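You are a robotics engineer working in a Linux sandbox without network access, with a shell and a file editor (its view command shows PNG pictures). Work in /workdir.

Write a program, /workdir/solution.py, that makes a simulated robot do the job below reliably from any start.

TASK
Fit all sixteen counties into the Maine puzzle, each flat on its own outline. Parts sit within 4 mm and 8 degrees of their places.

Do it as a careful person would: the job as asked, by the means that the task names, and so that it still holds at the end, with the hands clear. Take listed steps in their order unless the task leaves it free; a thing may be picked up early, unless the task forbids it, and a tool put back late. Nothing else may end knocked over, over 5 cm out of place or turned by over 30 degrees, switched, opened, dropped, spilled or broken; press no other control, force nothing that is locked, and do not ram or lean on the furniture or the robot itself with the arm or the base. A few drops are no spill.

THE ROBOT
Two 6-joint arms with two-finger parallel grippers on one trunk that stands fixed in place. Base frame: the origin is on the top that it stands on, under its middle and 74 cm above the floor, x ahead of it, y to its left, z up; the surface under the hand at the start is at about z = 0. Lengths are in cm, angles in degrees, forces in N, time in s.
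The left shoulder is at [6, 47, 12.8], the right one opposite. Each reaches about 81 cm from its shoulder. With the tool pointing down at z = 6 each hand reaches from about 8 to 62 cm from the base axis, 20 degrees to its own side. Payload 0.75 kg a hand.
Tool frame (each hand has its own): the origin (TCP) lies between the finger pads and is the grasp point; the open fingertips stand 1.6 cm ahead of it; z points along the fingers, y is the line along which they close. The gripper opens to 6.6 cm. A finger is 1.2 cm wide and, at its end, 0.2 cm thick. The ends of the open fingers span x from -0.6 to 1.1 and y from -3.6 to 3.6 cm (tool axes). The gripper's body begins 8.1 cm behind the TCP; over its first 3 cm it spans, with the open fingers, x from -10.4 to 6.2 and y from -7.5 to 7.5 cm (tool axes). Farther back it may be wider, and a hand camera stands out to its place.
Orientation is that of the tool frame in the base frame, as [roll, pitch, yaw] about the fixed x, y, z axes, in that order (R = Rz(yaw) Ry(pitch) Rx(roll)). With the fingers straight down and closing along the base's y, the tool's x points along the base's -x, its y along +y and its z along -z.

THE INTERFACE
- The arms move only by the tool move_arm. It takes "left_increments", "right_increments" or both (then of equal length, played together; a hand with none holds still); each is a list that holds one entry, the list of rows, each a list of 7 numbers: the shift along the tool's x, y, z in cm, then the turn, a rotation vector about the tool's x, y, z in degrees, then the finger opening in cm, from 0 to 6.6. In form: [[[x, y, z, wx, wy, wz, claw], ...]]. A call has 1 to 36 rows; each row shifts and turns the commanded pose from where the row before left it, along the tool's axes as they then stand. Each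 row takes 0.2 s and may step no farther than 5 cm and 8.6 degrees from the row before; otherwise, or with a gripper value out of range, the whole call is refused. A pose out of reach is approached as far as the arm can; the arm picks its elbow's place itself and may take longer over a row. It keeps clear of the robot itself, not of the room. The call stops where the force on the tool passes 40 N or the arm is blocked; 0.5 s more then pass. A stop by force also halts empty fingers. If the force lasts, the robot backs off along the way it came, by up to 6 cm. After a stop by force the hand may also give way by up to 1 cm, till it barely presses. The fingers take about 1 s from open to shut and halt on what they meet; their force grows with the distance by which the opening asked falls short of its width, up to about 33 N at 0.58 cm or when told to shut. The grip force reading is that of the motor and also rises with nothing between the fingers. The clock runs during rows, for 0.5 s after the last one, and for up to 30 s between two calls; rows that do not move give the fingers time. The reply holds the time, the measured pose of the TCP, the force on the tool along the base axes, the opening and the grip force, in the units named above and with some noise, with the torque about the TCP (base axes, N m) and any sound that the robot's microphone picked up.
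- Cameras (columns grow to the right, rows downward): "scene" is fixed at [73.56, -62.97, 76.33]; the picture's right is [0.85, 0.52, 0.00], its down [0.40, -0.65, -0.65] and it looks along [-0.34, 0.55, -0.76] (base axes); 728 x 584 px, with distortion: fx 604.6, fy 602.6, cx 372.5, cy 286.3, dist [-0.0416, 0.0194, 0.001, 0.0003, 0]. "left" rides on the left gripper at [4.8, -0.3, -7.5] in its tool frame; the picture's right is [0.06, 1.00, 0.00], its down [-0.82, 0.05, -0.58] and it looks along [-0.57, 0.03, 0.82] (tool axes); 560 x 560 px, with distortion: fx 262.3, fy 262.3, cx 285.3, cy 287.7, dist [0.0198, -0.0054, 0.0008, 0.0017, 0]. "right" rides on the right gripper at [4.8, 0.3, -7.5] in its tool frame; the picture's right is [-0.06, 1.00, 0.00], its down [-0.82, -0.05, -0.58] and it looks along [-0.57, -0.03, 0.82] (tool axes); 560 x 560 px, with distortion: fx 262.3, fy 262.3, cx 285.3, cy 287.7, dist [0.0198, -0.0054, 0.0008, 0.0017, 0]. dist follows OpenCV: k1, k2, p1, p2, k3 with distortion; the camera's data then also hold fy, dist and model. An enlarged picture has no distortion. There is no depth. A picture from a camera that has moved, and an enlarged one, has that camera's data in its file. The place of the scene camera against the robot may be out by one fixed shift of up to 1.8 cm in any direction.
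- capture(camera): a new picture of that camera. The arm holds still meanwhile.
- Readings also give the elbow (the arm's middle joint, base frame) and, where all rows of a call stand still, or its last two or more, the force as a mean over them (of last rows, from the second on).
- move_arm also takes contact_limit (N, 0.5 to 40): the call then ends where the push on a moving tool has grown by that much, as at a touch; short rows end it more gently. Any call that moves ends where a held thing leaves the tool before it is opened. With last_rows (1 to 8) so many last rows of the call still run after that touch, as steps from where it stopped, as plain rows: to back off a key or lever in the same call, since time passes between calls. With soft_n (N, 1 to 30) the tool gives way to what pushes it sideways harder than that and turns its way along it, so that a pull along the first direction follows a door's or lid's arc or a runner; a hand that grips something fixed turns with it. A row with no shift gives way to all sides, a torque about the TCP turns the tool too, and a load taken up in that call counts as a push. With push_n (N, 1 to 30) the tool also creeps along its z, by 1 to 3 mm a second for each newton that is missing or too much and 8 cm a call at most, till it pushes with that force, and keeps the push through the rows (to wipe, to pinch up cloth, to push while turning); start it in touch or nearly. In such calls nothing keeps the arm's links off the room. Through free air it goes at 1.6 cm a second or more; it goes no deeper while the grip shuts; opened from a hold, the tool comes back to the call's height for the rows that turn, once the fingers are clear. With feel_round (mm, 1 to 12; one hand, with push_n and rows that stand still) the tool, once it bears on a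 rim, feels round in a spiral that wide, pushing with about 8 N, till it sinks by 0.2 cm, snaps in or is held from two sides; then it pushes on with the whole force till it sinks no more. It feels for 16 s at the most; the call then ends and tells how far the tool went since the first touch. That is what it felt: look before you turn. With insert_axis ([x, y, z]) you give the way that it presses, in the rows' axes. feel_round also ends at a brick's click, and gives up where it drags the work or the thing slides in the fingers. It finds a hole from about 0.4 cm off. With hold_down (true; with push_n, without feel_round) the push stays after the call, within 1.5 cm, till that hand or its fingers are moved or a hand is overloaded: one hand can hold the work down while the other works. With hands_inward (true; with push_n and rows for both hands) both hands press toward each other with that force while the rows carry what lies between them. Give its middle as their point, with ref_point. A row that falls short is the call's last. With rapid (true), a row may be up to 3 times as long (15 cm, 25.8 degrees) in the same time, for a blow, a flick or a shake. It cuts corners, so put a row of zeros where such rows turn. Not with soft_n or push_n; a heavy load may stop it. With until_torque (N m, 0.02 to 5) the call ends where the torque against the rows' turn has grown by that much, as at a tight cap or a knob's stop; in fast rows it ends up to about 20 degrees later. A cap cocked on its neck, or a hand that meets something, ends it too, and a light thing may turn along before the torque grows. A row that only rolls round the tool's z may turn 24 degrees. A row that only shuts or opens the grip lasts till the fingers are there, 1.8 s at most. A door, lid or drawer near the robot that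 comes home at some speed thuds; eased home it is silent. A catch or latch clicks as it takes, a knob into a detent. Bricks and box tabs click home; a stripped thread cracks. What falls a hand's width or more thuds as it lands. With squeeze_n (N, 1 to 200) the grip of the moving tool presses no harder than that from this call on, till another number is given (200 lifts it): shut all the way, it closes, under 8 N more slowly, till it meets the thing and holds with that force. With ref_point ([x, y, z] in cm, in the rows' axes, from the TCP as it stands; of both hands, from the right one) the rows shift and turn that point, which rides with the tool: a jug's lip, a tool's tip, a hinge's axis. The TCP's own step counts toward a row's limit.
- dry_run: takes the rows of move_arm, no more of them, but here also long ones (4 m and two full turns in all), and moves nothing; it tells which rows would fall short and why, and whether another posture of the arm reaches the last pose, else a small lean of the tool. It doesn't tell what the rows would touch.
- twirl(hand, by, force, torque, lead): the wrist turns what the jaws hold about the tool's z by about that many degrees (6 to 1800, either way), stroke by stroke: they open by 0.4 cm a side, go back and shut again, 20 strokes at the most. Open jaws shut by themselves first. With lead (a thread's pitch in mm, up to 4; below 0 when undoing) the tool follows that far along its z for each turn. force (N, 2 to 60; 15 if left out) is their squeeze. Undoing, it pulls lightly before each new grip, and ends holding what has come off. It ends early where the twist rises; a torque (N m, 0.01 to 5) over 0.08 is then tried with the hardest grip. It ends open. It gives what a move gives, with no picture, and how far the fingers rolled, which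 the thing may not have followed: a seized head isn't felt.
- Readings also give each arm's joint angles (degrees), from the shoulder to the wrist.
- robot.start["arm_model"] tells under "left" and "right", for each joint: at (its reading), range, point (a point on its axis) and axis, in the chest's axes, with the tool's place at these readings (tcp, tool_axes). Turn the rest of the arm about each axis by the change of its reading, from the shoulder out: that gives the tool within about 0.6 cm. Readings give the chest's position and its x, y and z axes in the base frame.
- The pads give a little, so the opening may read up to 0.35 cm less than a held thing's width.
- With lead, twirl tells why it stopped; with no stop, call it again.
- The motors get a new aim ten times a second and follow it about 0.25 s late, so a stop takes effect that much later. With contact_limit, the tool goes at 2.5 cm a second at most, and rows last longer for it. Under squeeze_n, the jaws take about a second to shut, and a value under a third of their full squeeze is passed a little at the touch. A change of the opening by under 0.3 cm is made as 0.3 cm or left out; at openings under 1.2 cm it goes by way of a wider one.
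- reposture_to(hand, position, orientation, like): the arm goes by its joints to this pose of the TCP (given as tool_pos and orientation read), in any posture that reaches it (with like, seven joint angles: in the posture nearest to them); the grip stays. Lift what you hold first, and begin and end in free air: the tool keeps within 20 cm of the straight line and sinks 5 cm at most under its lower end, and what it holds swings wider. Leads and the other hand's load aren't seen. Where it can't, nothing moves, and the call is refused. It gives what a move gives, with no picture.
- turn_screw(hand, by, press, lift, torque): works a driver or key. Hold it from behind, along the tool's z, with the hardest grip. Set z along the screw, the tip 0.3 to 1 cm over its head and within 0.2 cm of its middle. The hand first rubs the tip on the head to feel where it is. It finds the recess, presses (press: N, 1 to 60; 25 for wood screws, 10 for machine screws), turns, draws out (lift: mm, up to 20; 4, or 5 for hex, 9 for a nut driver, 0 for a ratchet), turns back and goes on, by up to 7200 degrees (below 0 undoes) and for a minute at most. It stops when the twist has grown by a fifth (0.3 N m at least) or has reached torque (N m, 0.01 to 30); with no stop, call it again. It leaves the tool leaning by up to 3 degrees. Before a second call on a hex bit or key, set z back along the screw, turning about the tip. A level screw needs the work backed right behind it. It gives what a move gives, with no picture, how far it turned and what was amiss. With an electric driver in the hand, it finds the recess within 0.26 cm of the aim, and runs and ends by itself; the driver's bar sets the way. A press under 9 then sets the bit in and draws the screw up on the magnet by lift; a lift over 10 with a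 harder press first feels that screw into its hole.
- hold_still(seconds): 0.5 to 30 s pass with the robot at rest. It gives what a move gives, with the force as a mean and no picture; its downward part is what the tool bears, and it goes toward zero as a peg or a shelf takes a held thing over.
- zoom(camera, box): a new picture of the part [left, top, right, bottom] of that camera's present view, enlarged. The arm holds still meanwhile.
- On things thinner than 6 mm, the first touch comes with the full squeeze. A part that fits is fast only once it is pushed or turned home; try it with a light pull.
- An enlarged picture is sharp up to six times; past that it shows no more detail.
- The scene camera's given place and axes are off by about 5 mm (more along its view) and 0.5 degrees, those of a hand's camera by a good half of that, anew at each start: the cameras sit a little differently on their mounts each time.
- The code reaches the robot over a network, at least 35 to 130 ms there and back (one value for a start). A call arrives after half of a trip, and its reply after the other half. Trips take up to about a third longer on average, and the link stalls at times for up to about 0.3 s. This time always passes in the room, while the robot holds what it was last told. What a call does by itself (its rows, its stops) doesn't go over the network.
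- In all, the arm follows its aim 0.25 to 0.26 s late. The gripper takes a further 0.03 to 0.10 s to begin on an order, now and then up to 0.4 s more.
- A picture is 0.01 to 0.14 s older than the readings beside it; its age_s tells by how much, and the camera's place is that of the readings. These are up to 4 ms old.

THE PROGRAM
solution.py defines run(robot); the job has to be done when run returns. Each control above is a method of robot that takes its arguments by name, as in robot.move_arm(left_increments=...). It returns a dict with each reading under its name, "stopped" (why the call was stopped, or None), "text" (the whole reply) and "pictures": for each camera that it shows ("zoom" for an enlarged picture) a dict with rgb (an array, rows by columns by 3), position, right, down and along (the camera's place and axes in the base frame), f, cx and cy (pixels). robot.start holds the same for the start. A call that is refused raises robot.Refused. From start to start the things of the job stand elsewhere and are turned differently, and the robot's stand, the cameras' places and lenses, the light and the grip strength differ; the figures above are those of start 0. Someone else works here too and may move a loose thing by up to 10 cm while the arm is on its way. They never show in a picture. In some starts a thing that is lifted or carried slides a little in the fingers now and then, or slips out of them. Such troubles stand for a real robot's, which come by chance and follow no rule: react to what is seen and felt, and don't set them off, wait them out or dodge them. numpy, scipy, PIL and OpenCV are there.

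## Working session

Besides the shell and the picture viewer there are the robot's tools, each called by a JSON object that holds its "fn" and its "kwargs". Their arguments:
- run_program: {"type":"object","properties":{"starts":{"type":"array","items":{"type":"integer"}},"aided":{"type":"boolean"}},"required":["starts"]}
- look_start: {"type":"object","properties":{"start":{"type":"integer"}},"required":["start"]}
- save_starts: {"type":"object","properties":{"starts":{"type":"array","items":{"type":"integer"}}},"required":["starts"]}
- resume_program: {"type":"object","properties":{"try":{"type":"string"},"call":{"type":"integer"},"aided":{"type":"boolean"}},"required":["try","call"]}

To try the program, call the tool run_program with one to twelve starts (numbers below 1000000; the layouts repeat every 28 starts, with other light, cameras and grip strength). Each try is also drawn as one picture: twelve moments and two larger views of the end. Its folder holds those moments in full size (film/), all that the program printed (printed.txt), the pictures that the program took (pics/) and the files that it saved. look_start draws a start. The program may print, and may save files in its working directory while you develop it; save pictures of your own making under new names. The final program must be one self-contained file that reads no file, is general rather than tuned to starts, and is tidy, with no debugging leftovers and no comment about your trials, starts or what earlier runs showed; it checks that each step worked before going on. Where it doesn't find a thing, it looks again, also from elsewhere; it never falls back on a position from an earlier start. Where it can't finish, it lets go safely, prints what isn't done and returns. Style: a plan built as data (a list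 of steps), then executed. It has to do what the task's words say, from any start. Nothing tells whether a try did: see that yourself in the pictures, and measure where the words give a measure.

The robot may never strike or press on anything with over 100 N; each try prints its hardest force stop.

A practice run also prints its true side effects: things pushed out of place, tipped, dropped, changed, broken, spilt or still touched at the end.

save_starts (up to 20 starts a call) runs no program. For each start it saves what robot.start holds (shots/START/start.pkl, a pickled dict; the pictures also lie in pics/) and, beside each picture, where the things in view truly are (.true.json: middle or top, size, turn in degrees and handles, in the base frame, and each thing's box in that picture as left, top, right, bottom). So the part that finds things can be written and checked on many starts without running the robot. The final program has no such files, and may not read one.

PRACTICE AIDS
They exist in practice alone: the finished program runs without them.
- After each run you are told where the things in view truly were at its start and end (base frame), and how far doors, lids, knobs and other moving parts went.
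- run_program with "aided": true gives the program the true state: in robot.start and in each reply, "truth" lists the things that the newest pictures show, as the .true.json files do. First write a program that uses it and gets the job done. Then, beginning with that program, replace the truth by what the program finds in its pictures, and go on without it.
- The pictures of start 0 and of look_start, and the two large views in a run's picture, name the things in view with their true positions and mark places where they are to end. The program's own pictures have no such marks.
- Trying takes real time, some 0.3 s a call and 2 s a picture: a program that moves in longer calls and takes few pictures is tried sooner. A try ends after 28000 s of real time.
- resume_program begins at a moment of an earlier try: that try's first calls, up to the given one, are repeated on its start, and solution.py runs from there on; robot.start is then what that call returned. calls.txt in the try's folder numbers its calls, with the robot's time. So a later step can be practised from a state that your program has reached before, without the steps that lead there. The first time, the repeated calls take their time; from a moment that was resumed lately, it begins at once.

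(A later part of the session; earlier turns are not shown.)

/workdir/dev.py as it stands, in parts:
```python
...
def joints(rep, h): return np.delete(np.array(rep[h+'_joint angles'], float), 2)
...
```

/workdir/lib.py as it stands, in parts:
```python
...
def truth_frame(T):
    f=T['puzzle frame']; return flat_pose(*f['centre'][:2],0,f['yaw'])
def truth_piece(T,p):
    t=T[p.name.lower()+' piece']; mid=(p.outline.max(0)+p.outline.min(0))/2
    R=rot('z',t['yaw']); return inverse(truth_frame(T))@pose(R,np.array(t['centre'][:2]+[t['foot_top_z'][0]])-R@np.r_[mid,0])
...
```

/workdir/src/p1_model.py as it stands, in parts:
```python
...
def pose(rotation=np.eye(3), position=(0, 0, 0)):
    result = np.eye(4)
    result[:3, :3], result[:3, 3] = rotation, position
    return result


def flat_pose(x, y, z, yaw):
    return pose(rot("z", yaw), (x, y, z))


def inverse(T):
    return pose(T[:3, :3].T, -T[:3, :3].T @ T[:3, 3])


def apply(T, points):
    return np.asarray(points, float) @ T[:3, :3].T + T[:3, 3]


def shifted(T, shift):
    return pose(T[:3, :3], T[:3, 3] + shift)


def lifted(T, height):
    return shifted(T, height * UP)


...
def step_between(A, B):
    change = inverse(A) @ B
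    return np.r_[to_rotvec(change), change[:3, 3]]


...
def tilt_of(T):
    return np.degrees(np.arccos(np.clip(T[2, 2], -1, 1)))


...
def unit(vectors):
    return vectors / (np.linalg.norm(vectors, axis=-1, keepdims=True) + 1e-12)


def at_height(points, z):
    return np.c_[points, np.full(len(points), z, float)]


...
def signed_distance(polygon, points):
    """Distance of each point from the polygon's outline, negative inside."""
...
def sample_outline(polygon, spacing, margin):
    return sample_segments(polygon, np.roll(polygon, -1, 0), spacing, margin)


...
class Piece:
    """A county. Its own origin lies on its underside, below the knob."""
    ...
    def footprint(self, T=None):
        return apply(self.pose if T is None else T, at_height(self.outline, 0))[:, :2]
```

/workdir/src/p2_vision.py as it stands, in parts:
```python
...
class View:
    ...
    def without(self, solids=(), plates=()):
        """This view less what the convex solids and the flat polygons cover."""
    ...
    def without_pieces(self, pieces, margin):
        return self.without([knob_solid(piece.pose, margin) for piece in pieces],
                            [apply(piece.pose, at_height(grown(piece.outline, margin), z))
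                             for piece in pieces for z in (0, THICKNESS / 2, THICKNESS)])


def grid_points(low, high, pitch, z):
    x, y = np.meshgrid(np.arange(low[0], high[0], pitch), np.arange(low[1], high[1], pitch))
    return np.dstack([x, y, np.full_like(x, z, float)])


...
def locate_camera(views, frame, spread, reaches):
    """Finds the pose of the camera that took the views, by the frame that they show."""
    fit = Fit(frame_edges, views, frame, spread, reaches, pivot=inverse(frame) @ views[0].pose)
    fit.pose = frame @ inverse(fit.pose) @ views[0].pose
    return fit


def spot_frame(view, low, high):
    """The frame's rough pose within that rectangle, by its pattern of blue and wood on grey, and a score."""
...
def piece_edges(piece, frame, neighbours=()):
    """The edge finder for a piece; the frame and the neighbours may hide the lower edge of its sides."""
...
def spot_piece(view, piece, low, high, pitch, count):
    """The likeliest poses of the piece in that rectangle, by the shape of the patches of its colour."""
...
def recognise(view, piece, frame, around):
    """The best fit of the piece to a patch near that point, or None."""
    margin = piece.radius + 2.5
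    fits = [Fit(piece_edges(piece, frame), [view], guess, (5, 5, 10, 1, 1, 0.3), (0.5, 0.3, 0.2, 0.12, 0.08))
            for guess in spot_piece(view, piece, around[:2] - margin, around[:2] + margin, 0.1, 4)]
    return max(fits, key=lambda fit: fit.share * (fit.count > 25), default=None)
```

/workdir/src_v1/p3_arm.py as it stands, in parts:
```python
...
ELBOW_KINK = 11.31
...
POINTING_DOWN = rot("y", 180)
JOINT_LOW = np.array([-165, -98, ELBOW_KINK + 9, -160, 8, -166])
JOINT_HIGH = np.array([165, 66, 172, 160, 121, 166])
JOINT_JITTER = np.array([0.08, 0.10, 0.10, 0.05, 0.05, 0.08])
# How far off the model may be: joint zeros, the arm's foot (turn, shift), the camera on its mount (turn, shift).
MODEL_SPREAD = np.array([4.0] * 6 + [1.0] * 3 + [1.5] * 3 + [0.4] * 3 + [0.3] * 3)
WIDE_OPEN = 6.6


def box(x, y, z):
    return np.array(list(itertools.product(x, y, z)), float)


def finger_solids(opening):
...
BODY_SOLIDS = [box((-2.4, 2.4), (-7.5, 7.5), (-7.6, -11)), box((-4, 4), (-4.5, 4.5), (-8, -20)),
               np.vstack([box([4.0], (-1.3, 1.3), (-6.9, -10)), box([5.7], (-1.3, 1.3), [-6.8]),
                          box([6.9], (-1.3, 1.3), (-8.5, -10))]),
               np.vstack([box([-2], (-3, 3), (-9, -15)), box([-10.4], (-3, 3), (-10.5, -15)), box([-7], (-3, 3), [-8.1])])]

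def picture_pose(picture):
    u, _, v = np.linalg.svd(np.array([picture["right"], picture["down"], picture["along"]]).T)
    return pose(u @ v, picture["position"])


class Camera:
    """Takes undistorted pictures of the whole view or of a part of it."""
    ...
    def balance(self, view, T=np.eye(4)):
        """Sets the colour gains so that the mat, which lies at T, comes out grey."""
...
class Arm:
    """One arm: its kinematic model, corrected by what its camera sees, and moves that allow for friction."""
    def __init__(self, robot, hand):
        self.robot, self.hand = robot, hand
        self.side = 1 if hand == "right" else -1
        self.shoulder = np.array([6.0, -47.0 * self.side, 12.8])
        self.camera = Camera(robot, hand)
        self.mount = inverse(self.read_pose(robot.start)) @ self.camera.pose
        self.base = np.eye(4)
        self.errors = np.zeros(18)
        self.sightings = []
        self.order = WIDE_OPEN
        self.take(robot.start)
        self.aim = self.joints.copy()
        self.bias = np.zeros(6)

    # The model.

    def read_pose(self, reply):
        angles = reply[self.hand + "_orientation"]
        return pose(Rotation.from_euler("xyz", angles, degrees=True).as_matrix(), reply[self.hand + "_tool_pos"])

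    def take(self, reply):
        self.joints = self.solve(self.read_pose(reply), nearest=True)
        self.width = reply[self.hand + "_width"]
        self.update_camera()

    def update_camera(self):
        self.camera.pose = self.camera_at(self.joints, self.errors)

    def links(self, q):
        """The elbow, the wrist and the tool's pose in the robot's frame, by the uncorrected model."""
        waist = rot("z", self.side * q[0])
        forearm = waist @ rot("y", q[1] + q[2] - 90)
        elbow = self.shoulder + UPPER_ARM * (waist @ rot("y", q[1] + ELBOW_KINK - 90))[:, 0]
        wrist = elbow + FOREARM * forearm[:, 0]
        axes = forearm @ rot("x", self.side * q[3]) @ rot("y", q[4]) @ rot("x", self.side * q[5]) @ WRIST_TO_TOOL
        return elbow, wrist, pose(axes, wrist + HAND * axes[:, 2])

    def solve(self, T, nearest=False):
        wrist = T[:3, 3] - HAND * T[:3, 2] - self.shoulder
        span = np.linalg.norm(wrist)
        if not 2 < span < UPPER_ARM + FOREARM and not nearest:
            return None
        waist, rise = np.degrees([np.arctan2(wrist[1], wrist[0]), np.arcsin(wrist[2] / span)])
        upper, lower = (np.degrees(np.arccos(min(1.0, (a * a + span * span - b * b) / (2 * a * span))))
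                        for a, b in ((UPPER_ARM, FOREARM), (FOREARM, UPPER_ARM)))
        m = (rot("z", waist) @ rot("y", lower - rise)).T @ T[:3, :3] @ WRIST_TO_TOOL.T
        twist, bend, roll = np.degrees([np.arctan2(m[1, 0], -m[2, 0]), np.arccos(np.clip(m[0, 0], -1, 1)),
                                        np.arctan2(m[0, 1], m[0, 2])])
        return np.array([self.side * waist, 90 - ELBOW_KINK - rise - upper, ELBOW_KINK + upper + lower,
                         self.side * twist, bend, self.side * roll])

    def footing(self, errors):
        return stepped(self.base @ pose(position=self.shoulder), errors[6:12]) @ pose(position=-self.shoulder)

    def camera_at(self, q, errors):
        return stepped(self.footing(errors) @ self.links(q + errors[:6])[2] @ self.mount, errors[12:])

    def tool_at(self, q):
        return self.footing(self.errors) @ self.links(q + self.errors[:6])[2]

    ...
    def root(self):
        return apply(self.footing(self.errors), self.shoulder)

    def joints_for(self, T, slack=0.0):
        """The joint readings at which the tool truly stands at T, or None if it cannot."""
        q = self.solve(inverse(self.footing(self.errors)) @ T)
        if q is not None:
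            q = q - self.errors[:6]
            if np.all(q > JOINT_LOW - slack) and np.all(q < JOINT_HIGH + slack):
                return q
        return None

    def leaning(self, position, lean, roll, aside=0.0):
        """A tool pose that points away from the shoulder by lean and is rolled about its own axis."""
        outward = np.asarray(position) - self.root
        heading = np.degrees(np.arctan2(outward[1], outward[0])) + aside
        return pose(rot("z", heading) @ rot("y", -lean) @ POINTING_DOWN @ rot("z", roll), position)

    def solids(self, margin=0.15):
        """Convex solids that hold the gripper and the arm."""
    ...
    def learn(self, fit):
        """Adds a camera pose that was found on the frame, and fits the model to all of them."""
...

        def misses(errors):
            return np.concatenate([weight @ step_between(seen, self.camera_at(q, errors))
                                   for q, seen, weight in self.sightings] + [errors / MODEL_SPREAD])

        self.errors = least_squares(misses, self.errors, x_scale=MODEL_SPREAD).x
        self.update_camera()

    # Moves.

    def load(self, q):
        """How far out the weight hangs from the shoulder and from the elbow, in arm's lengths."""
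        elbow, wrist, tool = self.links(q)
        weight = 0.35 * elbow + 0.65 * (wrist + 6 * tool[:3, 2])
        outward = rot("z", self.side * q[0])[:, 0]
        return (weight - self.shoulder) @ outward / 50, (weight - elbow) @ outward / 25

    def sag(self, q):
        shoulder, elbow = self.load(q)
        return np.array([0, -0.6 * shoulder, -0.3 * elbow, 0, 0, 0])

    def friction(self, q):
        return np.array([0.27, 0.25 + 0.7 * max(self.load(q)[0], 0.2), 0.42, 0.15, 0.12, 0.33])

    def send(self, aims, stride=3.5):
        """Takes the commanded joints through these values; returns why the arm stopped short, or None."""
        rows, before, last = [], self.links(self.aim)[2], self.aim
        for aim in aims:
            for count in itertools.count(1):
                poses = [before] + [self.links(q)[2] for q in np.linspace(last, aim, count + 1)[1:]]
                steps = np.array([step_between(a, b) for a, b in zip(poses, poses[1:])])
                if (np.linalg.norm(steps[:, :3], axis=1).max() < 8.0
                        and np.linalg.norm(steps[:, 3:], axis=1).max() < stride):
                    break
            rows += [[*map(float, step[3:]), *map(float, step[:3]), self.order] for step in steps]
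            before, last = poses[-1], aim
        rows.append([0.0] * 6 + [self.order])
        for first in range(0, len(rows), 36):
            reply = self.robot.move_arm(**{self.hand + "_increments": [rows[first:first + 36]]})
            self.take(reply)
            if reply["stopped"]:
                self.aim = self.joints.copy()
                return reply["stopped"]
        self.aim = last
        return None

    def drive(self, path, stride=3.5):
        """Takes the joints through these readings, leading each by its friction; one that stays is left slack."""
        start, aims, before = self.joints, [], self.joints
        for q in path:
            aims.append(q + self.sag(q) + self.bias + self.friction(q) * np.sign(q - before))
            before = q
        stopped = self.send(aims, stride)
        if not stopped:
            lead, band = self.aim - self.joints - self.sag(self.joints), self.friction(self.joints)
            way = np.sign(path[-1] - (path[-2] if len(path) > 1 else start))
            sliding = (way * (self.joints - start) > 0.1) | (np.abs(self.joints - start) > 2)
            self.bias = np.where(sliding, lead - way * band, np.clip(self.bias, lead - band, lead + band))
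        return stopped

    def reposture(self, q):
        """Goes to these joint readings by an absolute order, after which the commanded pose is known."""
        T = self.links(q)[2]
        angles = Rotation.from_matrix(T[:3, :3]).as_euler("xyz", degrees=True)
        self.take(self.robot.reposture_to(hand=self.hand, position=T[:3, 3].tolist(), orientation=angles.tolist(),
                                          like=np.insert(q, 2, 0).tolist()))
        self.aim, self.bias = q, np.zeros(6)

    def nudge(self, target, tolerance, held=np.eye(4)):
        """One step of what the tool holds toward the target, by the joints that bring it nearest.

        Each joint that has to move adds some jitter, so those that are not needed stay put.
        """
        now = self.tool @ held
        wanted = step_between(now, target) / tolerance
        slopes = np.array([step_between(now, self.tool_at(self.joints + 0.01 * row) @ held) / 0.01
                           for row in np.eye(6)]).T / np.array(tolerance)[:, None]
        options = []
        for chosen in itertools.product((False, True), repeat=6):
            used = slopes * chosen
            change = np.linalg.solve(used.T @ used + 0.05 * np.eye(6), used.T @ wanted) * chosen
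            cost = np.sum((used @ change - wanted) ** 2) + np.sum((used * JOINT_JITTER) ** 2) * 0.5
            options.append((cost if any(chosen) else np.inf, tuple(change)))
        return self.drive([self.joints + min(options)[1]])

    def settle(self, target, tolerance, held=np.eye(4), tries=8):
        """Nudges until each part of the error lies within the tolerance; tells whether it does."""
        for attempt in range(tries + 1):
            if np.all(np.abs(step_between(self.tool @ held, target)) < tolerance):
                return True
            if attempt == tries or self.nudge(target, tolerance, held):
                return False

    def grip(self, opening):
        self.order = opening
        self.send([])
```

```bash
cd /workdir && python3 -c "
import pickle
s=pickle.load(open('/workdir/shots/5/start.pkl','rb')); print(s['arm_model']['right']['range'])" && rm src/p4_setup.py && python3 - <<'EOF'
s=open('/workdir/src/p3_arm.py').read()
s=s.replace('''        self.aim = self.joints.copy()
        self.bias = np.zeros(6)

    # The model.''','''        self.aim = self.joints.copy()
        self.bias, self.usual_bias = np.zeros(6), np.zeros(6)
        self.load, self.held = None, np.eye(4)

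    # The model.''')
s=s.replace('''        self.errors = np.zeros(18)
        self.sightings''','''        self.errors = np.zeros(18)
        self.foot = np.eye(4)
        self.sightings''')
a=s.index('    def take(self, reply):'); b=s.index('    def links(self, q):')
s=s[:a]+'''    def take(self, reply):
        """Merges the readings of the joints and of the tool's pose."""
        q = np.delete(reply[self.hand + "_joint angles"], 2)
        weights = 1 / np.array([0.03] * 3 + [0.008] * 3)
        slopes = jacobian(lambda joints: self.links(joints)[2], q) * weights[:, None]
        miss = step_between(self.links(q)[2], self.read_pose(reply)) * weights
        self.joints = q + np.linalg.solve(slopes.T @ slopes + np.eye(6) / 0.04 ** 2, slopes.T @ miss)
        self.width = reply[self.hand + "_width"]
        self.refresh()

    def refresh(self):
        self.foot = self.footing(self.errors)
        self.camera.pose = self.camera_at(self.joints, self.errors)

'''+s[b:]
s=s.replace('self.update_camera()','self.refresh()')
s=s.replace('def solve(self, T, nearest=False):','def solve(self, T):').replace(' and not nearest:',':').replace('np.arccos(min(1.0, (a * a + span * span - b * b) / (2 * a * span)))','np.arccos((a * a + span * span - b * b) / (2 * a * span))')
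s=s.replace('return self.footing(self.errors) @ self.links(q + self.errors[:6])[2]','return self.foot @ self.links(q + self.errors[:6])[2]')
s=s.replace('apply(self.footing(self.errors), ','apply(self.foot, ').replace('inverse(self.footing(self.errors))','inverse(self.foot)')
s=s.replace('''def picture_pose(picture):''','''def jacobian(pose_at, q):
    now = pose_at(q)
    return np.array([step_between(now, pose_at(q + 0.01 * row)) / 0.01 for row in np.eye(6)]).T


def picture_pose(picture):''')
a=s.index('    # Moves.')
s=s[:a]+'''    # Moves.

    def leverage(self, q):
        """How far out the weight hangs from the shoulder and from the elbow, in arm's lengths."""
        elbow, wrist, tool = self.links(q)
        weight = 0.35 * elbow + 0.65 * (wrist + 6 * tool[:3, 2])
        outward = rot("z", self.side * q[0])[:, 0]
        return (weight - self.shoulder) @ outward / 50, (weight - elbow) @ outward / 25

    def sag(self, q):
        shoulder, elbow = self.leverage(q)
        return np.array([0, -1.4 * shoulder, -0.45 * elbow, 0, 0, 0])

    def friction(self, q):
        return np.array([0.36, 0.25 + 0.75 * max(self.leverage(q)[0], 0.2), 0.36, 0.14, 0.16, 0.3])

    def send(self, aims, stride=3.5):
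        """Takes the commanded joints through these values; returns why the arm stopped short, or None."""
        rows, before, last = [], self.links(self.aim)[2], self.aim
        for aim in aims:
            for count in itertools.count(1):
                poses = [before] + [self.links(q)[2] for q in np.linspace(last, aim, count + 1)[1:]]
                steps = np.array([step_between(a, b) for a, b in zip(poses, poses[1:])])
                if (np.linalg.norm(steps[:, :3], axis=1).max() < 8.0
                        and np.linalg.norm(steps[:, 3:], axis=1).max() < stride):
                    break
            rows += [[*map(float, step[3:]), *map(float, step[:3]), self.order] for step in steps]
            before, last = poses[-1], aim
        rows.append([0.0] * 6 + [self.order])
        for first in range(0, len(rows), 36):
            reply = self.robot.move_arm(**{self.hand + "_increments": [rows[first:first + 36]]})
            self.take(reply)
            if reply["stopped"]:
                self.aim, self.bias = self.joints.copy(), self.usual_bias.copy()
                return reply["stopped"]
        self.aim = last
        return None

    def drive(self, path, stride=3.5, free=True):
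        """Takes the joints through these readings, leading each by its friction; one that stays is left slack.

        What else the joints lag by is learnt from moves in free air. That changes as the command travels.
        """
        before, aims = self.joints, []
        for q in path:
            aims.append(q + self.sag(q) + self.friction(q) * np.sign(q - before))
            way, before = np.sign(q - before), q
        change = step_between(self.links(self.aim)[2], self.links(aims[-1] + self.bias)[2])
        travel = np.linalg.norm(change[3:]) + 0.5 * np.linalg.norm(change[:3])
        self.bias = self.usual_bias + np.exp(-travel / 1.5) * (self.bias - self.usual_bias)
        start = self.joints
        stopped = self.send([aim + self.bias for aim in aims], stride)
        if free and not stopped:
            lead, band = self.aim - self.joints - self.sag(self.joints), self.friction(self.joints)
            sliding = (way * (self.joints - start) > 0.07) | (np.abs(self.joints - start) > 2)
            stuck = np.where(way * (path[-1] - self.joints) > 0, lead - 0.85 * way * band,
                             np.clip(self.bias, lead - band, lead + band))
            self.bias = np.where(sliding & (way != 0), lead - way * band, stuck)
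            self.usual_bias += 0.1 * np.clip(self.bias - self.usual_bias, -1, 1) * sliding
        return stopped

    def reposture(self, q):
        """Goes to these joint readings by an absolute order, after which the commanded pose is known."""
        T = self.links(q)[2]
        angles = Rotation.from_matrix(T[:3, :3]).as_euler("xyz", degrees=True)
        self.take(self.robot.reposture_to(hand=self.hand, position=T[:3, 3].tolist(), orientation=angles.tolist(),
                                          like=np.insert(q, 2, 0).tolist()))
        self.aim, self.bias = q, self.usual_bias.copy()

    def lowest(self, q):
        """The height of the lowest point of the gripper and its load at these joint readings."""
        points = finger_solids(self.order) + BODY_SOLIDS
        if self.load:
            points.append(apply(self.held, at_height(self.load.outline, 0)))
        return apply(self.tool_at(q), np.vstack(points))[:, 2].min()

    def raised(self, q, height):
        """These joint readings, changed so that the tool stands at least that much higher."""
        if height <= 0:
            return q
        straight = self.joints_for(lifted(self.tool_at(q), height))
        if straight is not None and straight[2] > JOINT_LOW[2] + 6 and np.abs(straight - q).max() < 4 * height + 2:
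            return straight
        reach = np.linalg.norm((self.tool_at(q)[:3, 3] - self.root)[:2])
        return q - np.eye(6)[1] * np.degrees(height / max(reach, 15))

    def travel(self, q, clear=SAFE_HEIGHT):
        """Rises clear of the knobs and goes across, to these joint readings or to above them."""
        start, end = (self.raised(joints, clear - self.lowest(joints)) for joints in (self.joints, q))
        count = 1 + int(np.abs(end - start).max() / 12)
        path = [self.raised(joints, clear - self.lowest(joints)) for joints in np.linspace(start, end, count + 1)]
        return self.drive(path[0 if self.lowest(self.joints) < clear else 1:], 4.0)

    def error(self, target):
        """The step that takes the load, or else the tool, to the target."""
        return step_between(self.tool @ self.held, target)

    def move(self, target, stride=3.5, free=True):
        """Takes the load, or else the tool, straight to the target."""
        q = self.joints_for(target @ inverse(self.held), 2.0)
        return "out of reach" if q is None else self.drive([q], stride, free)

    def nudge(self, target, tolerance, free=True):
        """One step toward the target, by the joints that bring it nearest.

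        Each joint that has to move adds some jitter, so those that are not needed stay put.
        """
        wanted = self.error(target) / tolerance
        slopes = jacobian(lambda q: self.tool_at(q) @ self.held, self.joints) / np.array(tolerance)[:, None]
        options = []
        for chosen in itertools.product((False, True), repeat=6):
            used = slopes * chosen
            change = np.linalg.solve(used.T @ used + 0.05 * np.eye(6), used.T @ wanted) * chosen
            cost = np.sum((used @ change - wanted) ** 2) + np.sum((used * JOINT_JITTER) ** 2)
            options.append((cost if any(chosen) else np.inf, tuple(change)))
        return self.drive([self.joints + min(options)[1]], free=free)

    def settle(self, target, tolerance, tries=8):
        """Nudges until each part of the error lies within the tolerance; tells whether it does."""
        for attempt in range(tries + 1):
            if np.all(np.abs(self.error(target)) < tolerance):
                return True
            if attempt == tries or self.nudge(target, tolerance):
                return False

    def grip(self, opening):
        self.order = opening
        self.send([])
'''
s=s.replace('WIDE_OPEN = 6.6\n','WIDE_OPEN = 6.6\nSAFE_HEIGHT = FLOOR + KNOB_TOP + 1.0\n')
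s=s.replace('JOINT_JITTER = np.array([0.08, 0.10, 0.10, 0.05, 0.05, 0.08])','JOINT_JITTER = np.array([0.07, 0.10, 0.12, 0.06, 0.06, 0.06])')
open('/workdir/src/p3_arm.py','w').write(s)
EOF
cat > src/p4_plan.py <<'EOF'


# ---------------------------------------------------------------------------------------------- planning

PICK_OPENING, TIGHT_OPENING = 3.0, 1.9


def room(outline, others, shifts):
    """How far the outline, in the frame's coordinates, keeps from the rim and the others at each shift."""
    moved = outline + shifts[:, None]
    gaps = [-signed_distance(RIM, moved).max(1), signed_distance(outline, RIM - shifts[:, None]).min(1)]
    for other in others:
        gaps += [signed_distance(other, moved).min(1), signed_distance(outline, other - shifts[:, None]).min(1)]
    return np.min(gaps, 0)


def way_in(piece, others, leaning):
    """Where to lower the piece with most room, where to slide it from there, and that room.

    The leaning is the shift from its outline that would leave most room for the pieces still to come.
    """
    outline = piece.footprint(piece.home)
    others = [other for other in others if signed_distance(outline, other).min() < 2]
    near = grid_points((-0.25, -0.25), (0.26, 0.26), 0.025, 0).reshape(-1, 3)[:, :2]
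    near_room = room(outline, others, near)
    goal = near[np.argmin(np.linalg.norm(near - leaning, axis=1) + 5 * np.maximum(0.035 - near_room, 0))]
    shifts = np.vstack([near, grid_points((-1.2, -1.2), (1.21, 1.21), 0.1, 0).reshape(-1, 3)[:, :2]])
    rooms = room(outline, others, shifts)
    least = min(0.02, room(outline, others, goal[None])[0] - 0.01)
    best = next(k for k in np.argsort(0.05 * np.linalg.norm(shifts - goal, axis=1) - np.minimum(rooms, 0.35))
                if room(outline, others, np.linspace(goal, shifts[k], 10)).min() >= least)
    return shifted(piece.home, [*shifts[best], 0]), shifted(piece.home, [*goal, 0]), rooms[best]


def grasp_pose(heading, lean):
    """The tool's pose, in a piece's coordinates, with the knob between the fingertips."""
    axes = rot("z", heading) @ rot("y", -lean) @ POINTING_DOWN
    past_knob = (0.9 - 0.65 * abs(np.sin(np.radians(lean)))) / np.cos(np.radians(lean))
    return pose(axes, 2.0 * UP - axes @ [0.1, 0, 1.75 - past_knob])


GRASPS = [grasp_pose(heading, lean) for lean in (-55, -48, -42, -35, -28, -20, -10, 0, 10, 20, 28, 35, 42, 48, 55)
          for heading in range(0, 360, 10)]


@functools.lru_cache
def gripper_faces(opening):
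    return [np.unique(ConvexHull(solid).equations.round(4), axis=0)
            for solid in [np.vstack(finger_solids(opening))] + BODY_SOLIDS]


def gripper_gap(tool, opening, balls):
    """How far the gripper keeps from these balls (x, y, z, radius)."""
    local = apply(inverse(tool), balls[:, :3])
    return min(((local @ faces[:, :3].T + faces[:, 3]).max(1) - balls[:, 3]).min() for faces in gripper_faces(opening))


def grasp_cost(arm, tool, opening, balls, eye):
    """How awkward it is for the arm to work at that pose; infinite where it cannot."""
    q = arm.joints_for(tool)
    if q is None or arm.joints_for(lifted(tool, 1.5)) is None:
        return np.inf
    gap = gripper_gap(tool, opening, balls)
    if gap < 0.05 or apply(tool, np.vstack(BODY_SOLIDS))[:, 2].min() < 2.6:
        return np.inf
    limits = np.minimum(q - JOINT_LOW, JOINT_HIGH - q)
    camera_slant = tilt_of(tool @ pose(rot("y", 155)))
    in_the_way = unit(eye - tool[:3, 3]) @ -tool[:3, 2] > 0.8
    return ((35 / (q[2] - ELBOW_KINK)) ** 2 + (18 / q[4]) ** 2 + np.sum(np.maximum(1 - limits / 8, 0) ** 2) * 2
            + (tilt_of(tool @ pose(POINTING_DOWN)) / 35) ** 2 + (camera_slant / 55) ** 4
            + 4 * max(1 - gap / 0.35, 0) ** 2 + 0.3 * in_the_way)
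EOF
cat > src/p5_job.py <<'EOF'


# ----------------------------------------------------------------------------------------------- the job

PARKED = np.array([62.0, -35.0, 125.0, 0.0, 75.0, 0.0])
# Where a hand looks at the frame from: place (x toward its own side), lean, roll, heading of the lean.
FRAME_VIEWS = [((2, 10, 15), 15, 0, 0), ((6, 6, 10), 20, 80, 25), ((-4, 9, 9), 25, 160, 0), ((2, -3, 9), 35, 150, -20),
               ((8, 0, 8), 5, -80, 0), ((3, 4, 8), 30, -155, 35), ((-3, 14, 7), 5, -30, 0), ((20, 6, 16), 15, 20, 0)]
TABLE = np.array([-62.0, -30.0]), np.array([62.0, 48.0])
FINE = (0.2, 0.12, 0.08)


class Job:
    def __init__(self, robot):
        self.scene = Camera(robot, "scene")
        self.arms = {hand: Arm(robot, hand) for hand in ("right", "left")}
        self.pieces = {name: Piece(name) for name in COUNTIES}
        self.frame = np.eye(4)

    # Seeing.

    def look(self, camera, points=None, most=6.0):
        view = camera.look(points, most)
        return view.without([solid for arm in self.arms.values()
                             for solid in (arm.solids()[:2] if camera is arm.camera else arm.solids(0.2))])

    def others(self, piece=None):
        return [other for other in self.pieces.values() if other is not piece and other.pose is not None]

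    def near(self, piece, T, margin=3.0):
        return [other for other in self.others(piece)
                if np.linalg.norm(other.pose[:2, 3] - T[:2, 3]) < piece.radius + other.radius + margin]

    def fit_piece(self, piece, views, spread, reaches):
        edges = piece_edges(piece, self.frame, self.near(piece, piece.pose))
        return Fit(edges, views, piece.pose, spread, reaches)

    def move_frame(self, T):
        """Notes the frame's new pose; what lies in it goes along."""
        for piece in self.others():
            if signed_distance(FRAME, apply(inverse(self.frame), piece.pose[:3, 3])) < 0 and piece.pose[2, 3] < 2:
                piece.pose = T @ inverse(self.frame) @ piece.pose
        self.frame = T

    def fit_frame(self, view, guess, reaches):
        view = view.without_pieces(self.others(), 0.15)
        return Fit(frame_edges, [view], guess, (0.001, 0.001, 3, 1, 1, 0.001), reaches)

    def track_frame(self):
        """Finds the frame again with the scene camera."""
        view = self.look(self.scene, apply(self.frame, at_height(1.15 * FRAME, FRAME_TOP)))
        fit = self.fit_frame(view, self.frame, (0.6, 0.3, 0.15, 0.1))
        if fit.share < 0.6:
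            rough, _ = spot_frame(self.look(self.scene), self.frame[:2, 3] - 15, self.frame[:2, 3] + 15)
            view = self.look(self.scene, apply(rough, at_height(1.15 * FRAME, FRAME_TOP)))
            fit = self.fit_frame(view, rough, (1.5, 0.8, 0.4, 0.2, 0.12, 0.1))
        if fit.share > 0.6 and fit.count > 60:
            self.move_frame(fit.pose)
            return True
        return False

    def identify(self, piece, camera, around):
        """Looks closely near that point; tells whether the piece is there."""
        span = (piece.radius + 2) * box((-1, 1), (-1, 1), [0])
        fit = recognise(self.look(camera, around + span), piece, self.frame, around)
        if fit is None or fit.share < 0.66 or fit.count < 25:
            return False
        piece.pose = fit.pose
        return True

    def search(self, camera, pieces):
        """Seeks the pieces in all that the camera shows; returns those not found."""
        view = self.look(camera)
        for piece in pieces:
            piece.pose = None
        for piece in pieces:
            rest = view.without_pieces(self.others(), 0.1)
            for guess in spot_piece(rest, piece, *TABLE, 0.2, 3):
                if self.identify(piece, camera, guess[:3, 3]):
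                    break
        return [piece for piece in pieces if piece.pose is None]

    def find(self, pieces):
        """Seeks the pieces with the scene camera, then with the hands' cameras from above."""
        missing = self.search(self.scene, pieces)
        for place in LOOKOUTS:
            for arm in self.arms.values():
                if missing and not arm.load:
                    self.make_way(arm)
                    arm.travel(arm.solve(arm.viewpoint(place)))
                    missing = self.search(arm.camera, missing)
        return not missing

    # Setting up.

    def park(self):
        for arm in self.arms.values():
            arm.reposture(PARKED)
        return True

    def make_way(self, arm):
        for other in self.arms.values():
            if other is not arm and np.abs(other.joints - PARKED).max() > 8:
                other.travel(PARKED)

    def find_frame(self):
        view = self.look(self.scene)
        frame, _ = spot_frame(view, (20, -25), (65, 25))
        self.scene.balance(view, frame)
        self.scene.pose = inverse(frame) @ self.scene.pose
        for arm in self.arms.values():
            arm.base = inverse(frame)
            arm.refresh()
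        view = self.look(self.scene, at_height(1.15 * FRAME, FRAME_TOP))
        self.scene.pose = locate_camera([view], self.frame, [2] * 6, (1.5, 0.8, 0.4, 0.2, 0.12, 0.1)).pose
        quarters = [self.look(self.scene, at_height(FRAME / 2 + corner / 2, FRAME_TOP)) for corner in FRAME]
        fit = locate_camera(quarters, self.frame, [2] * 6, (0.15, 0.1, 0.07))
        self.scene.pose = fit.pose
        return fit.share > 0.7

    def calibrate(self, hand):
        """Looks at the frame from several sides to learn where the hand truly is."""
        arm = self.arms[hand]
        for (x, y, z), lean, roll, aside in FRAME_VIEWS:
            place = apply(self.frame, (-arm.side * x, y, z))
            poses = (arm.leaning(place, lean + more, arm.side * roll, arm.side * aside) for more in range(0, 40, 5))
            q = next((q for q in map(arm.joints_for, poses) if q is not None), None)
            if q is None:
                continue
            arm.travel(q)
            view = self.look(arm.camera)
            if not self.track_frame():
                continue
            if not arm.sightings:
                arm.camera.balance(view)
            reaches = (3, 2.2, 1.5, 1, 0.6, 0.35, 0.2, 0.12, 0.1)[0 if len(arm.sightings) < 3 else 2:]
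            fit = locate_camera([view], self.frame, [4] * 3 + [2] * 3, reaches)
            if fit.share > 0.7 and fit.count > 150:
                view.pose = fit.pose
                arm.camera.balance(view)
                arm.learn(fit)
        arm.travel(PARKED)
        return len(arm.sightings) >= 5

    def survey(self):
        return self.find(list(self.pieces.values()))

    # Choosing a grasp.

    def obstacles(self, piece):
        """Balls for the knobs and the edges of the other pieces, the frame's edge and the arms' feet."""
        balls = [[*apply(other.pose, z * UP), 0.6] for other in self.others(piece) for z in (1.3, 2.2)]
        balls += [[*corner, 0] for other in self.others(piece) for corner in apply(other.pose, at_height(other.outline, THICKNESS))]
        balls += [[*point, 0] for point in apply(self.frame, at_height(sample_outline(FRAME, 1.0, 0)[0], FRAME_TOP))]
        balls += [[*(arm.root - depth * UP), 7.5] for arm in self.arms.values() for depth in (0, 5, 10)]
        return np.array(balls)

    def costs(self, arm, piece, T, opening, grasps=GRASPS):
        balls = self.obstacles(piece)
        return np.array([grasp_cost(arm, T @ grasp, opening, balls, self.scene.pose[:3, 3]) for grasp in grasps])

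    def free_spots(self, piece):
        """Level places where the piece can lie at any angle, well apart from the others."""
        spots = []
        for x, y, _ in grid_points((-40, -12), (41, 37), 4, 0).reshape(-1, 3):
            local = apply(inverse(self.frame), (x, y, 0))
            edge_of_mat = signed_distance(box(*np.c_[-MAT_HALF, MAT_HALF], [0])[[0, 2, 3, 1], :2], np.array([x, y]))
            robot = apply(inverse(self.arms["right"].base), (x, y, 0))
            if any(np.linalg.norm(other.footprint() - (x, y), axis=1).min() < piece.radius + 2.5 for other in self.others(piece)):
                continue
            if signed_distance(RIM, local) < -piece.radius - 0.7:
                spots.append((x, y, FLOOR))
            elif signed_distance(FRAME, local) > piece.radius + 1.5 and abs(edge_of_mat) > piece.radius + 1 and robot[0] > 17:
                spots.append((x, y, MAT_TOP if edge_of_mat < 0 else 0.0))
        return spots

    def choose(self, piece):
        """An arm, a grasp and, if it cannot take the piece straight home, a spot to set it down on the way."""
        picks = {hand: self.costs(arm, piece, piece.pose, TIGHT_OPENING + 0.4) for hand, arm in self.arms.items()}
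        puts = {hand: self.costs(arm, piece, self.frame @ piece.home, TIGHT_OPENING) for hand, arm in self.arms.items()}
        options = [(np.min(0.4 * picks[hand] + puts[hand]), hand, np.argmin(0.4 * picks[hand] + puts[hand]), None)
                   for hand in self.arms]
        detour = 2.5
        best_pick, best_put = (min(costs[hand].min() for hand in self.arms) for costs in (picks, puts))
        if min(option[0] for option in options) > 0.4 * best_pick + best_put + detour:
            first, second = (min(self.arms, key=lambda hand: costs[hand].min()) for costs in (picks, puts))
            middle = (self.arms[first].root + self.arms[second].root + 2 * self.frame[:3, 3]) / 4
            firsts, seconds = np.argsort(picks[first])[:30:3], np.argsort(puts[second])[:30:3]
            for spot in sorted(self.free_spots(piece), key=lambda spot: np.linalg.norm(spot - middle))[:6]:
                for yaw in range(0, 360, 30):
                    T = flat_pose(*spot, yaw)
                    there = 0.4 * (picks[first][firsts] + self.costs(self.arms[first], piece, T, PICK_OPENING, [GRASPS[k] for k in firsts]))
                    back = puts[second][seconds] + 0.4 * self.costs(self.arms[second], piece, T, PICK_OPENING, [GRASPS[k] for k in seconds])
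                    options.append((there.min() + back.min() + detour, first, firsts[there.argmin()], T))
        cost, hand, index, spot = min(options, key=lambda option: option[0])
        return (self.arms[hand], GRASPS[index], spot, cost) if np.isfinite(cost) else None
EOF
cat > t13.py <<'EOF'
from lib import *
import sys
ORDER='York Cumberland Oxford Aroostook Washington Hancock Penobscot Piscataquis Somerset Waldo Knox Lincoln Sagadahoc Androscoggin Kennebec Franklin'.split()
class R: pass
def setup(st):
    r=R(); r.start=pickle.load(open(f'shots/{st}/start.pkl','rb')); job=Job(r)
    T={t['name']:t for c in ('scene','left','right') for t in json.load(open(f'shots/{st}/pics/000_{c}.true.json'))['things']}
    F=truth_frame(T); job.scene.pose=inverse(F)@job.scene.pose
    for a in job.arms.values(): a.base=inverse(F); a.refresh()
    for p in job.pieces.values():
        if p.name.lower()+' piece' in T: p.pose=truth_piece(T,p)
    return job,F
if __name__=='__main__':
  for st in map(int,sys.argv[1:]):
    job,F=setup(st); out=[]; t=time.time()
    for n in ORDER:
        p=job.pieces[n]; s=n[:4]+':'
        if p.pose is None: p.pose=p.home; continue
        for k in range(3):
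            c=job.choose(p)
            if c is None: s+='NONE'; break
            a,g,spot,cost=c; s+=f'{a.hand[0]}{tilt_of(g@pose(POINTING_DOWN)):.0f}/{cost:.1f}'
            if spot is None: break
            p.pose=spot; s+='>'
        p.pose=p.home; out.append(s)
    print(st,F[:2,3],f'{time.time()-t:.0f}s',' '.join(out),flush=True)
EOF
export OMP_NUM_THREADS=1; python3 t13.py $(seq 0 13) > /tmp/o1 & python3 t13.py $(seq 14 27) > /tmp/o2; wait; cat /tmp/o1 /tmp/o2
```

```text
[[-175.0, 175.0], [-104.0, 70.0], [0.0, 0.0], [2.0, 178.0], [-175.0, 175.0], [-105.0, 126.0], [-175.0, 175.0]]
0 [43.4  2.9] 4s York:l10/4.7>r28/1.7 Cumb:r28/1.8 Oxfo:l35/2.5 Aroo:r20/1.2 Wash:r35/2.8 Hanc:l10/0.8 Peno:l10/0.7 Pisc:r10/1.1 Some:l20/1.1 Wald:l20/1.2 Linc:l20/3.8 Saga:r28/2.1 Andr:r20/1.5 Kenn:r20/1.8 Fran:r10/0.9
1 [39.5  7. ] 4s York:l35/2.2 Cumb:r28/1.8 Oxfo:l20/1.4 Aroo:r20/1.3 Wash:r42/3.1 Hanc:l10/0.6 Peno:l10/0.6 Pisc:r20/1.2 Some:l10/0.8 Wald:l10/0.9 Linc:l10/1.6 Saga:r28/2.4 Andr:r20/1.4 Kenn:r28/1.7 Fran:r20/1.2
2 [49.5  7. ] 6s York:l10/6.5>r42/3.6 Cumb:r42/4.0 Oxfo:l35/2.9 Aroo:r28/1.9 Wash:r0/3.5>l10/0.7 Hanc:l20/1.1 Peno:l10/0.8 Pisc:l28/1.7 Some:l20/1.2 Wald:l20/1.4 Linc:l20/8.9>l28/5.8 Saga:r48/10.4 Andr:r35/3.0 Kenn:r42/3.4 Fran:r28/1.9
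3 [44.5  2. ] 6s York:l10/4.8>r28/1.8 Cumb:r28/1.8 Oxfo:l42/3.1 Aroo:r10/1.0 Wash:r35/2.6 Hanc:l10/1.1 Peno:l10/0.8 Pisc:r10/0.9 Some:l20/1.4 Wald:l20/1.5 Linc:l28/5.0 Saga:r28/2.3 Andr:r20/4.4>r20/1.3 Kenn:r20/1.7 Fran:r10/0.9
4 [49.5  7. ] 6s York:l10/6.6>r42/3.6 Cumb:r42/4.0 Oxfo:l35/2.8 Aroo:r28/1.9 Wash:r0/3.5>l10/0.7 Hanc:l20/1.0 Peno:l10/0.8 Pisc:r28/2.1 Some:l20/1.2 Wald:l35/2.2 Linc:l28/6.1 Saga:r42/7.1 Andr:r35/3.0 Kenn:r10/4.9>l28/1.9 Fran:r28/1.9
5 [49.4 -2.3] 5s York:l10/5.1>r28/2.2 Cumb:r28/2.1 Oxfo:l0/3.9>r20/1.2 Aroo:r10/0.9 Wash:r35/2.7 Hanc:l28/1.9 Peno:l20/1.8 Pisc:r10/0.9 Some:l35/2.5 Wald:l35/2.7 Linc:l20/6.0>r35/2.9 Saga:r35/2.6 Andr:r42/3.4 Kenn:r28/2.4 Fran:r10/1.0
6 [49.9  7.9] 5s York:l10/10.3>r42/4.8 Cumb:r42/4.9 Oxfo:l35/2.7 Aroo:r28/2.2 Wash:r0/3.5>l10/0.7 Hanc:l20/1.1 Peno:l10/0.8 Pisc:r28/2.2 Some:l20/1.3 Wald:l20/1.4 Linc:l28/6.0 Saga:r48/9.9 Andr:r35/3.9 Kenn:r42/3.7 Fran:r28/2.1
7 [44.5  2. ] 5s York:l10/4.7>r28/1.8 Cumb:r28/1.7 Oxfo:l42/3.1 Aroo:r10/1.0 Wash:r35/2.6 Hanc:l10/1.0 Peno:l10/0.8 Pisc:r10/0.9 Some:l20/1.2 Wald:l20/1.4 Linc:l20/5.5>r35/2.4 Saga:r28/2.1 Andr:r20/1.5 Kenn:r20/1.7 Fran:r10/0.9
8 [35.2  2.8] 4s York:l35/2.4 Cumb:r10/1.0 Oxfo:l20/1.9 Aroo:r10/0.7 Wash:r28/1.8 Hanc:l10/0.5 Peno:l10/0.6 Pisc:r10/0.6 Some:l10/0.8 Wald:l10/0.8 Linc:l10/1.3 Saga:r20/1.1 Andr:r10/0.8 Kenn:r10/0.9 Fran:r10/0.6
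9 [48.5  7.3] 5s York:l10/6.4>r42/3.4 Cumb:r42/3.6 Oxfo:l35/2.5 Aroo:r28/1.9 Wash:r0/3.4>l10/0.7 Hanc:l20/1.0 Peno:l10/0.7 Pisc:r28/2.3 Some:l20/1.1 Wald:l20/1.5 Linc:l20/8.4>l28/5.3 Saga:r42/5.1 Andr:r35/3.0 Kenn:r42/3.3 Fran:r28/1.9
10 [39.5 -3. ] 6s York:l10/4.0>r10/0.9 Cumb:r10/0.8 Oxfo:l42/3.3 Aroo:r10/0.6 Wash:r20/1.3 Hanc:l20/1.1 Peno:l10/0.9 Pisc:r0/0.6 Some:l20/1.6 Wald:l20/1.5 Linc:l10/5.0>r28/2.1 Saga:r10/1.0 Andr:r10/0.7 Kenn:r10/0.7 Fran:r0/0.5
11 [49.5  7. ] 6s York:l20/6.7>r42/3.6 Cumb:r42/4.2 Oxfo:l35/2.8 Aroo:r28/2.1 Wash:r10/3.5>l10/0.7 Hanc:l20/1.1 Peno:l10/0.8 Pisc:r28/2.1 Some:l20/1.2 Wald:l20/1.4 Linc:l28/5.8 Saga:r42/7.0 Andr:r35/6.5>l35/2.5 Kenn:r42/3.4 Fran:r28/1.9
12 [34.5  2. ] 5s York:l35/2.4 Cumb:r10/0.8 Oxfo:l28/1.6 Aroo:r10/0.6 Wash:r20/1.6 Hanc:l10/0.6 Peno:l0/0.5 Pisc:r10/0.6 Some:l10/0.7 Wald:l10/0.7 Linc:l10/1.2 Saga:r10/1.0 Andr:r10/0.7 Kenn:r10/0.8 Fran:r10/0.6
13 [49.5  7. ] 5s York:l10/6.7>r42/3.6 Cumb:r42/4.0 Oxfo:l35/3.1 Aroo:r28/1.9 Wash:r0/3.7>l20/1.0 Hanc:l20/1.4 Peno:l20/1.0 Pisc:r28/1.9 Some:l20/1.3 Wald:l20/1.4 Linc:l28/6.8 Saga:r42/6.8 Andr:r35/3.0 Kenn:r42/3.5 Fran:r28/1.8
14 [49.5  7. ] 6s York:l20/6.9>r42/3.6 Cumb:r42/4.0 Oxfo:l35/3.2 Aroo:r28/1.9 Wash:r0/3.8>l20/1.0 Hanc:l20/1.3 Peno:l20/1.1 Pisc:r28/1.9 Some:l20/1.4 Wald:l20/1.9 Linc:l20/9.4>l28/6.0 Saga:r42/7.1 Andr:r35/2.9 Kenn:r42/3.7 Fran:r28/1.9
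15 [44.5  2. ] 5s York:l10/4.7>r28/1.8 Cumb:r28/1.8 Oxfo:l42/3.1 Aroo:r10/1.0 Wash:r35/2.7 Hanc:l10/1.0 Peno:l10/0.8 Pisc:r10/1.0 Some:l20/1.2 Wald:l20/1.5 Linc:l28/5.0 Saga:r28/2.1 Andr:r20/1.5 Kenn:r28/1.6 Fran:r10/0.9
16 [49.1  1.5] 6s York:l10/5.4>r35/2.6 Cumb:r35/2.6 Oxfo:l0/4.1>r20/1.4 Aroo:r20/1.2 Wash:r42/3.3 Hanc:l20/1.5 Peno:l20/1.3 Pisc:r20/1.2 Some:l28/2.0 Wald:l28/2.1 Linc:l20/6.9>r42/3.7 Saga:r42/3.1 Andr:r28/2.0 Kenn:r28/2.3 Fran:r20/1.2
17 [49.5  7. ] 6s York:l10/6.7>r42/3.6 Cumb:r42/4.0 Oxfo:l42/3.0 Aroo:r28/1.9 Wash:r0/3.5>l10/0.7 Hanc:l20/1.2 Peno:l10/0.8 Pisc:r28/2.0 Some:l20/1.2 Wald:l20/1.5 Linc:l28/6.1 Saga:r42/7.0 Andr:r35/3.0 Kenn:r42/3.4 Fran:r28/1.8
18 [49.5  7. ] 6s York:l10/6.6>r42/3.6 Cumb:r42/4.0 Oxfo:l35/2.8 Aroo:r28/1.9 Wash:r0/3.5>l10/0.7 Hanc:l20/1.1 Peno:l10/0.8 Pisc:r28/1.9 Some:l20/1.2 Wald:l20/1.4 Linc:l28/5.8 Saga:r42/7.1 Andr:r35/3.0 Kenn:r20/5.1>l28/1.9 Fran:r28/1.8
19 [49.9  7.5] 6s York:l20/10.8>r42/4.8 Cumb:r42/4.9 Oxfo:l35/2.8 Aroo:r28/2.1 Wash:l35/2.3 Hanc:l20/1.1 Peno:l10/0.8 Pisc:r28/2.1 Some:l20/1.2 Wald:l20/1.4 Linc:l28/5.7 Saga:r48/9.6 Andr:r28/6.1>l35/2.5 Kenn:r10/4.8>l28/1.9 Fran:r28/2.2
20 [49.8 -3.7] 6s York:l20/5.2>r28/2.1 Cumb:r28/1.9 Oxfo:l10/3.9>r20/1.1 Aroo:r10/0.8 Wash:r35/2.3 Hanc:l28/2.3 Peno:l28/1.8 Pisc:r10/0.8 Some:l35/2.9 Wald:l42/3.3 Linc:l20/6.1>r35/2.7 Saga:r28/2.3 Andr:r20/1.6 Kenn:r28/4.4 Fran:r10/0.9
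21 [48.9  6.4] 7s York:l10/6.2>r42/3.4 Cumb:r42/3.4 Oxfo:l35/2.8 Aroo:r28/2.0 Wash:r10/3.5>l10/0.7 Hanc:l20/1.1 Peno:l10/0.8 Pisc:r20/3.4 Some:l20/1.2 Wald:l20/1.4 Linc:l28/11.1 Saga:r42/4.4 Andr:r35/3.3 Kenn:r10/5.0>l28/1.9 Fran:r28/1.8
22 [46.7  7.9] 6s York:l42/3.6 Cumb:l42/3.6 Oxfo:l35/2.3 Aroo:r28/1.9 Wash:r0/3.4>l10/0.6 Hanc:l10/0.7 Peno:l10/0.6 Pisc:r28/1.7 Some:l10/0.9 Wald:l20/1.1 Linc:l10/5.0>l20/2.1 Saga:r42/4.0 Andr:r35/5.9>l28/1.9 Kenn:r35/3.0 Fran:r28/1.8
23 [43.4  2.5] 4s York:l10/4.6>r28/1.8 Cumb:r28/1.8 Oxfo:l35/2.5 Aroo:r10/1.0 Wash:r35/2.5 Hanc:l10/0.8 Peno:l10/0.7 Pisc:r10/0.9 Some:l20/1.2 Wald:l20/1.2 Linc:l20/3.2 Saga:r28/2.3 Andr:r28/2.6 Kenn:r28/1.7 Fran:r10/0.9
24 [33.7  2.2] 5s York:l28/2.9 Cumb:r10/0.8 Oxfo:l20/1.4 Aroo:r10/0.6 Wash:r20/1.6 Hanc:l10/0.6 Peno:l0/0.5 Pisc:r10/0.6 Some:l10/0.7 Wald:l10/0.7 Linc:l10/1.1 Saga:r10/1.0 Andr:r10/0.7 Kenn:r10/0.7 Fran:r0/0.6
25 [50.1  2.2] 8s York:l20/6.0>r35/2.9 Cumb:r35/2.9 Oxfo:l10/4.4>r20/1.6 Aroo:r20/1.3 Wash:r0/3.8>l10/1.0 Hanc:l20/1.6 Peno:l20/1.2 Pisc:r20/1.4 Some:l28/2.0 Wald:l0/4.9>l35/2.2 Linc:l28/8.6>r42/5.1 Saga:r42/3.3 Andr:r35/2.5 Kenn:r20/5.3>r35/2.3 Fran:r20/1.4
26 [39.8  1.4] 4s York:l42/3.6 Cumb:r20/1.1 Oxfo:l35/2.3 Aroo:r10/0.7 Wash:r28/2.0 Hanc:l10/0.8 Peno:l10/0.8 Pisc:r10/0.7 Some:l20/1.2 Wald:l20/1.1 Linc:l20/2.1 Saga:r20/1.4 Andr:r10/1.0 Kenn:r20/1.1 Fran:r10/0.6
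27 [49.5  7. ] 6s York:l10/6.7>r42/3.6 Cumb:r35/7.1>l42/3.3 Oxfo:l35/2.8 Aroo:r28/1.9 Wash:r0/3.5>l10/0.7 Hanc:l20/1.1 Peno:l10/0.8 Pisc:r28/2.0 Some:l20/1.4 Wald:l20/1.5 Linc:l28/5.9 Saga:r42/6.9 Andr:r35/3.0 Kenn:r42/3.4 Fran:r28/1.8
```

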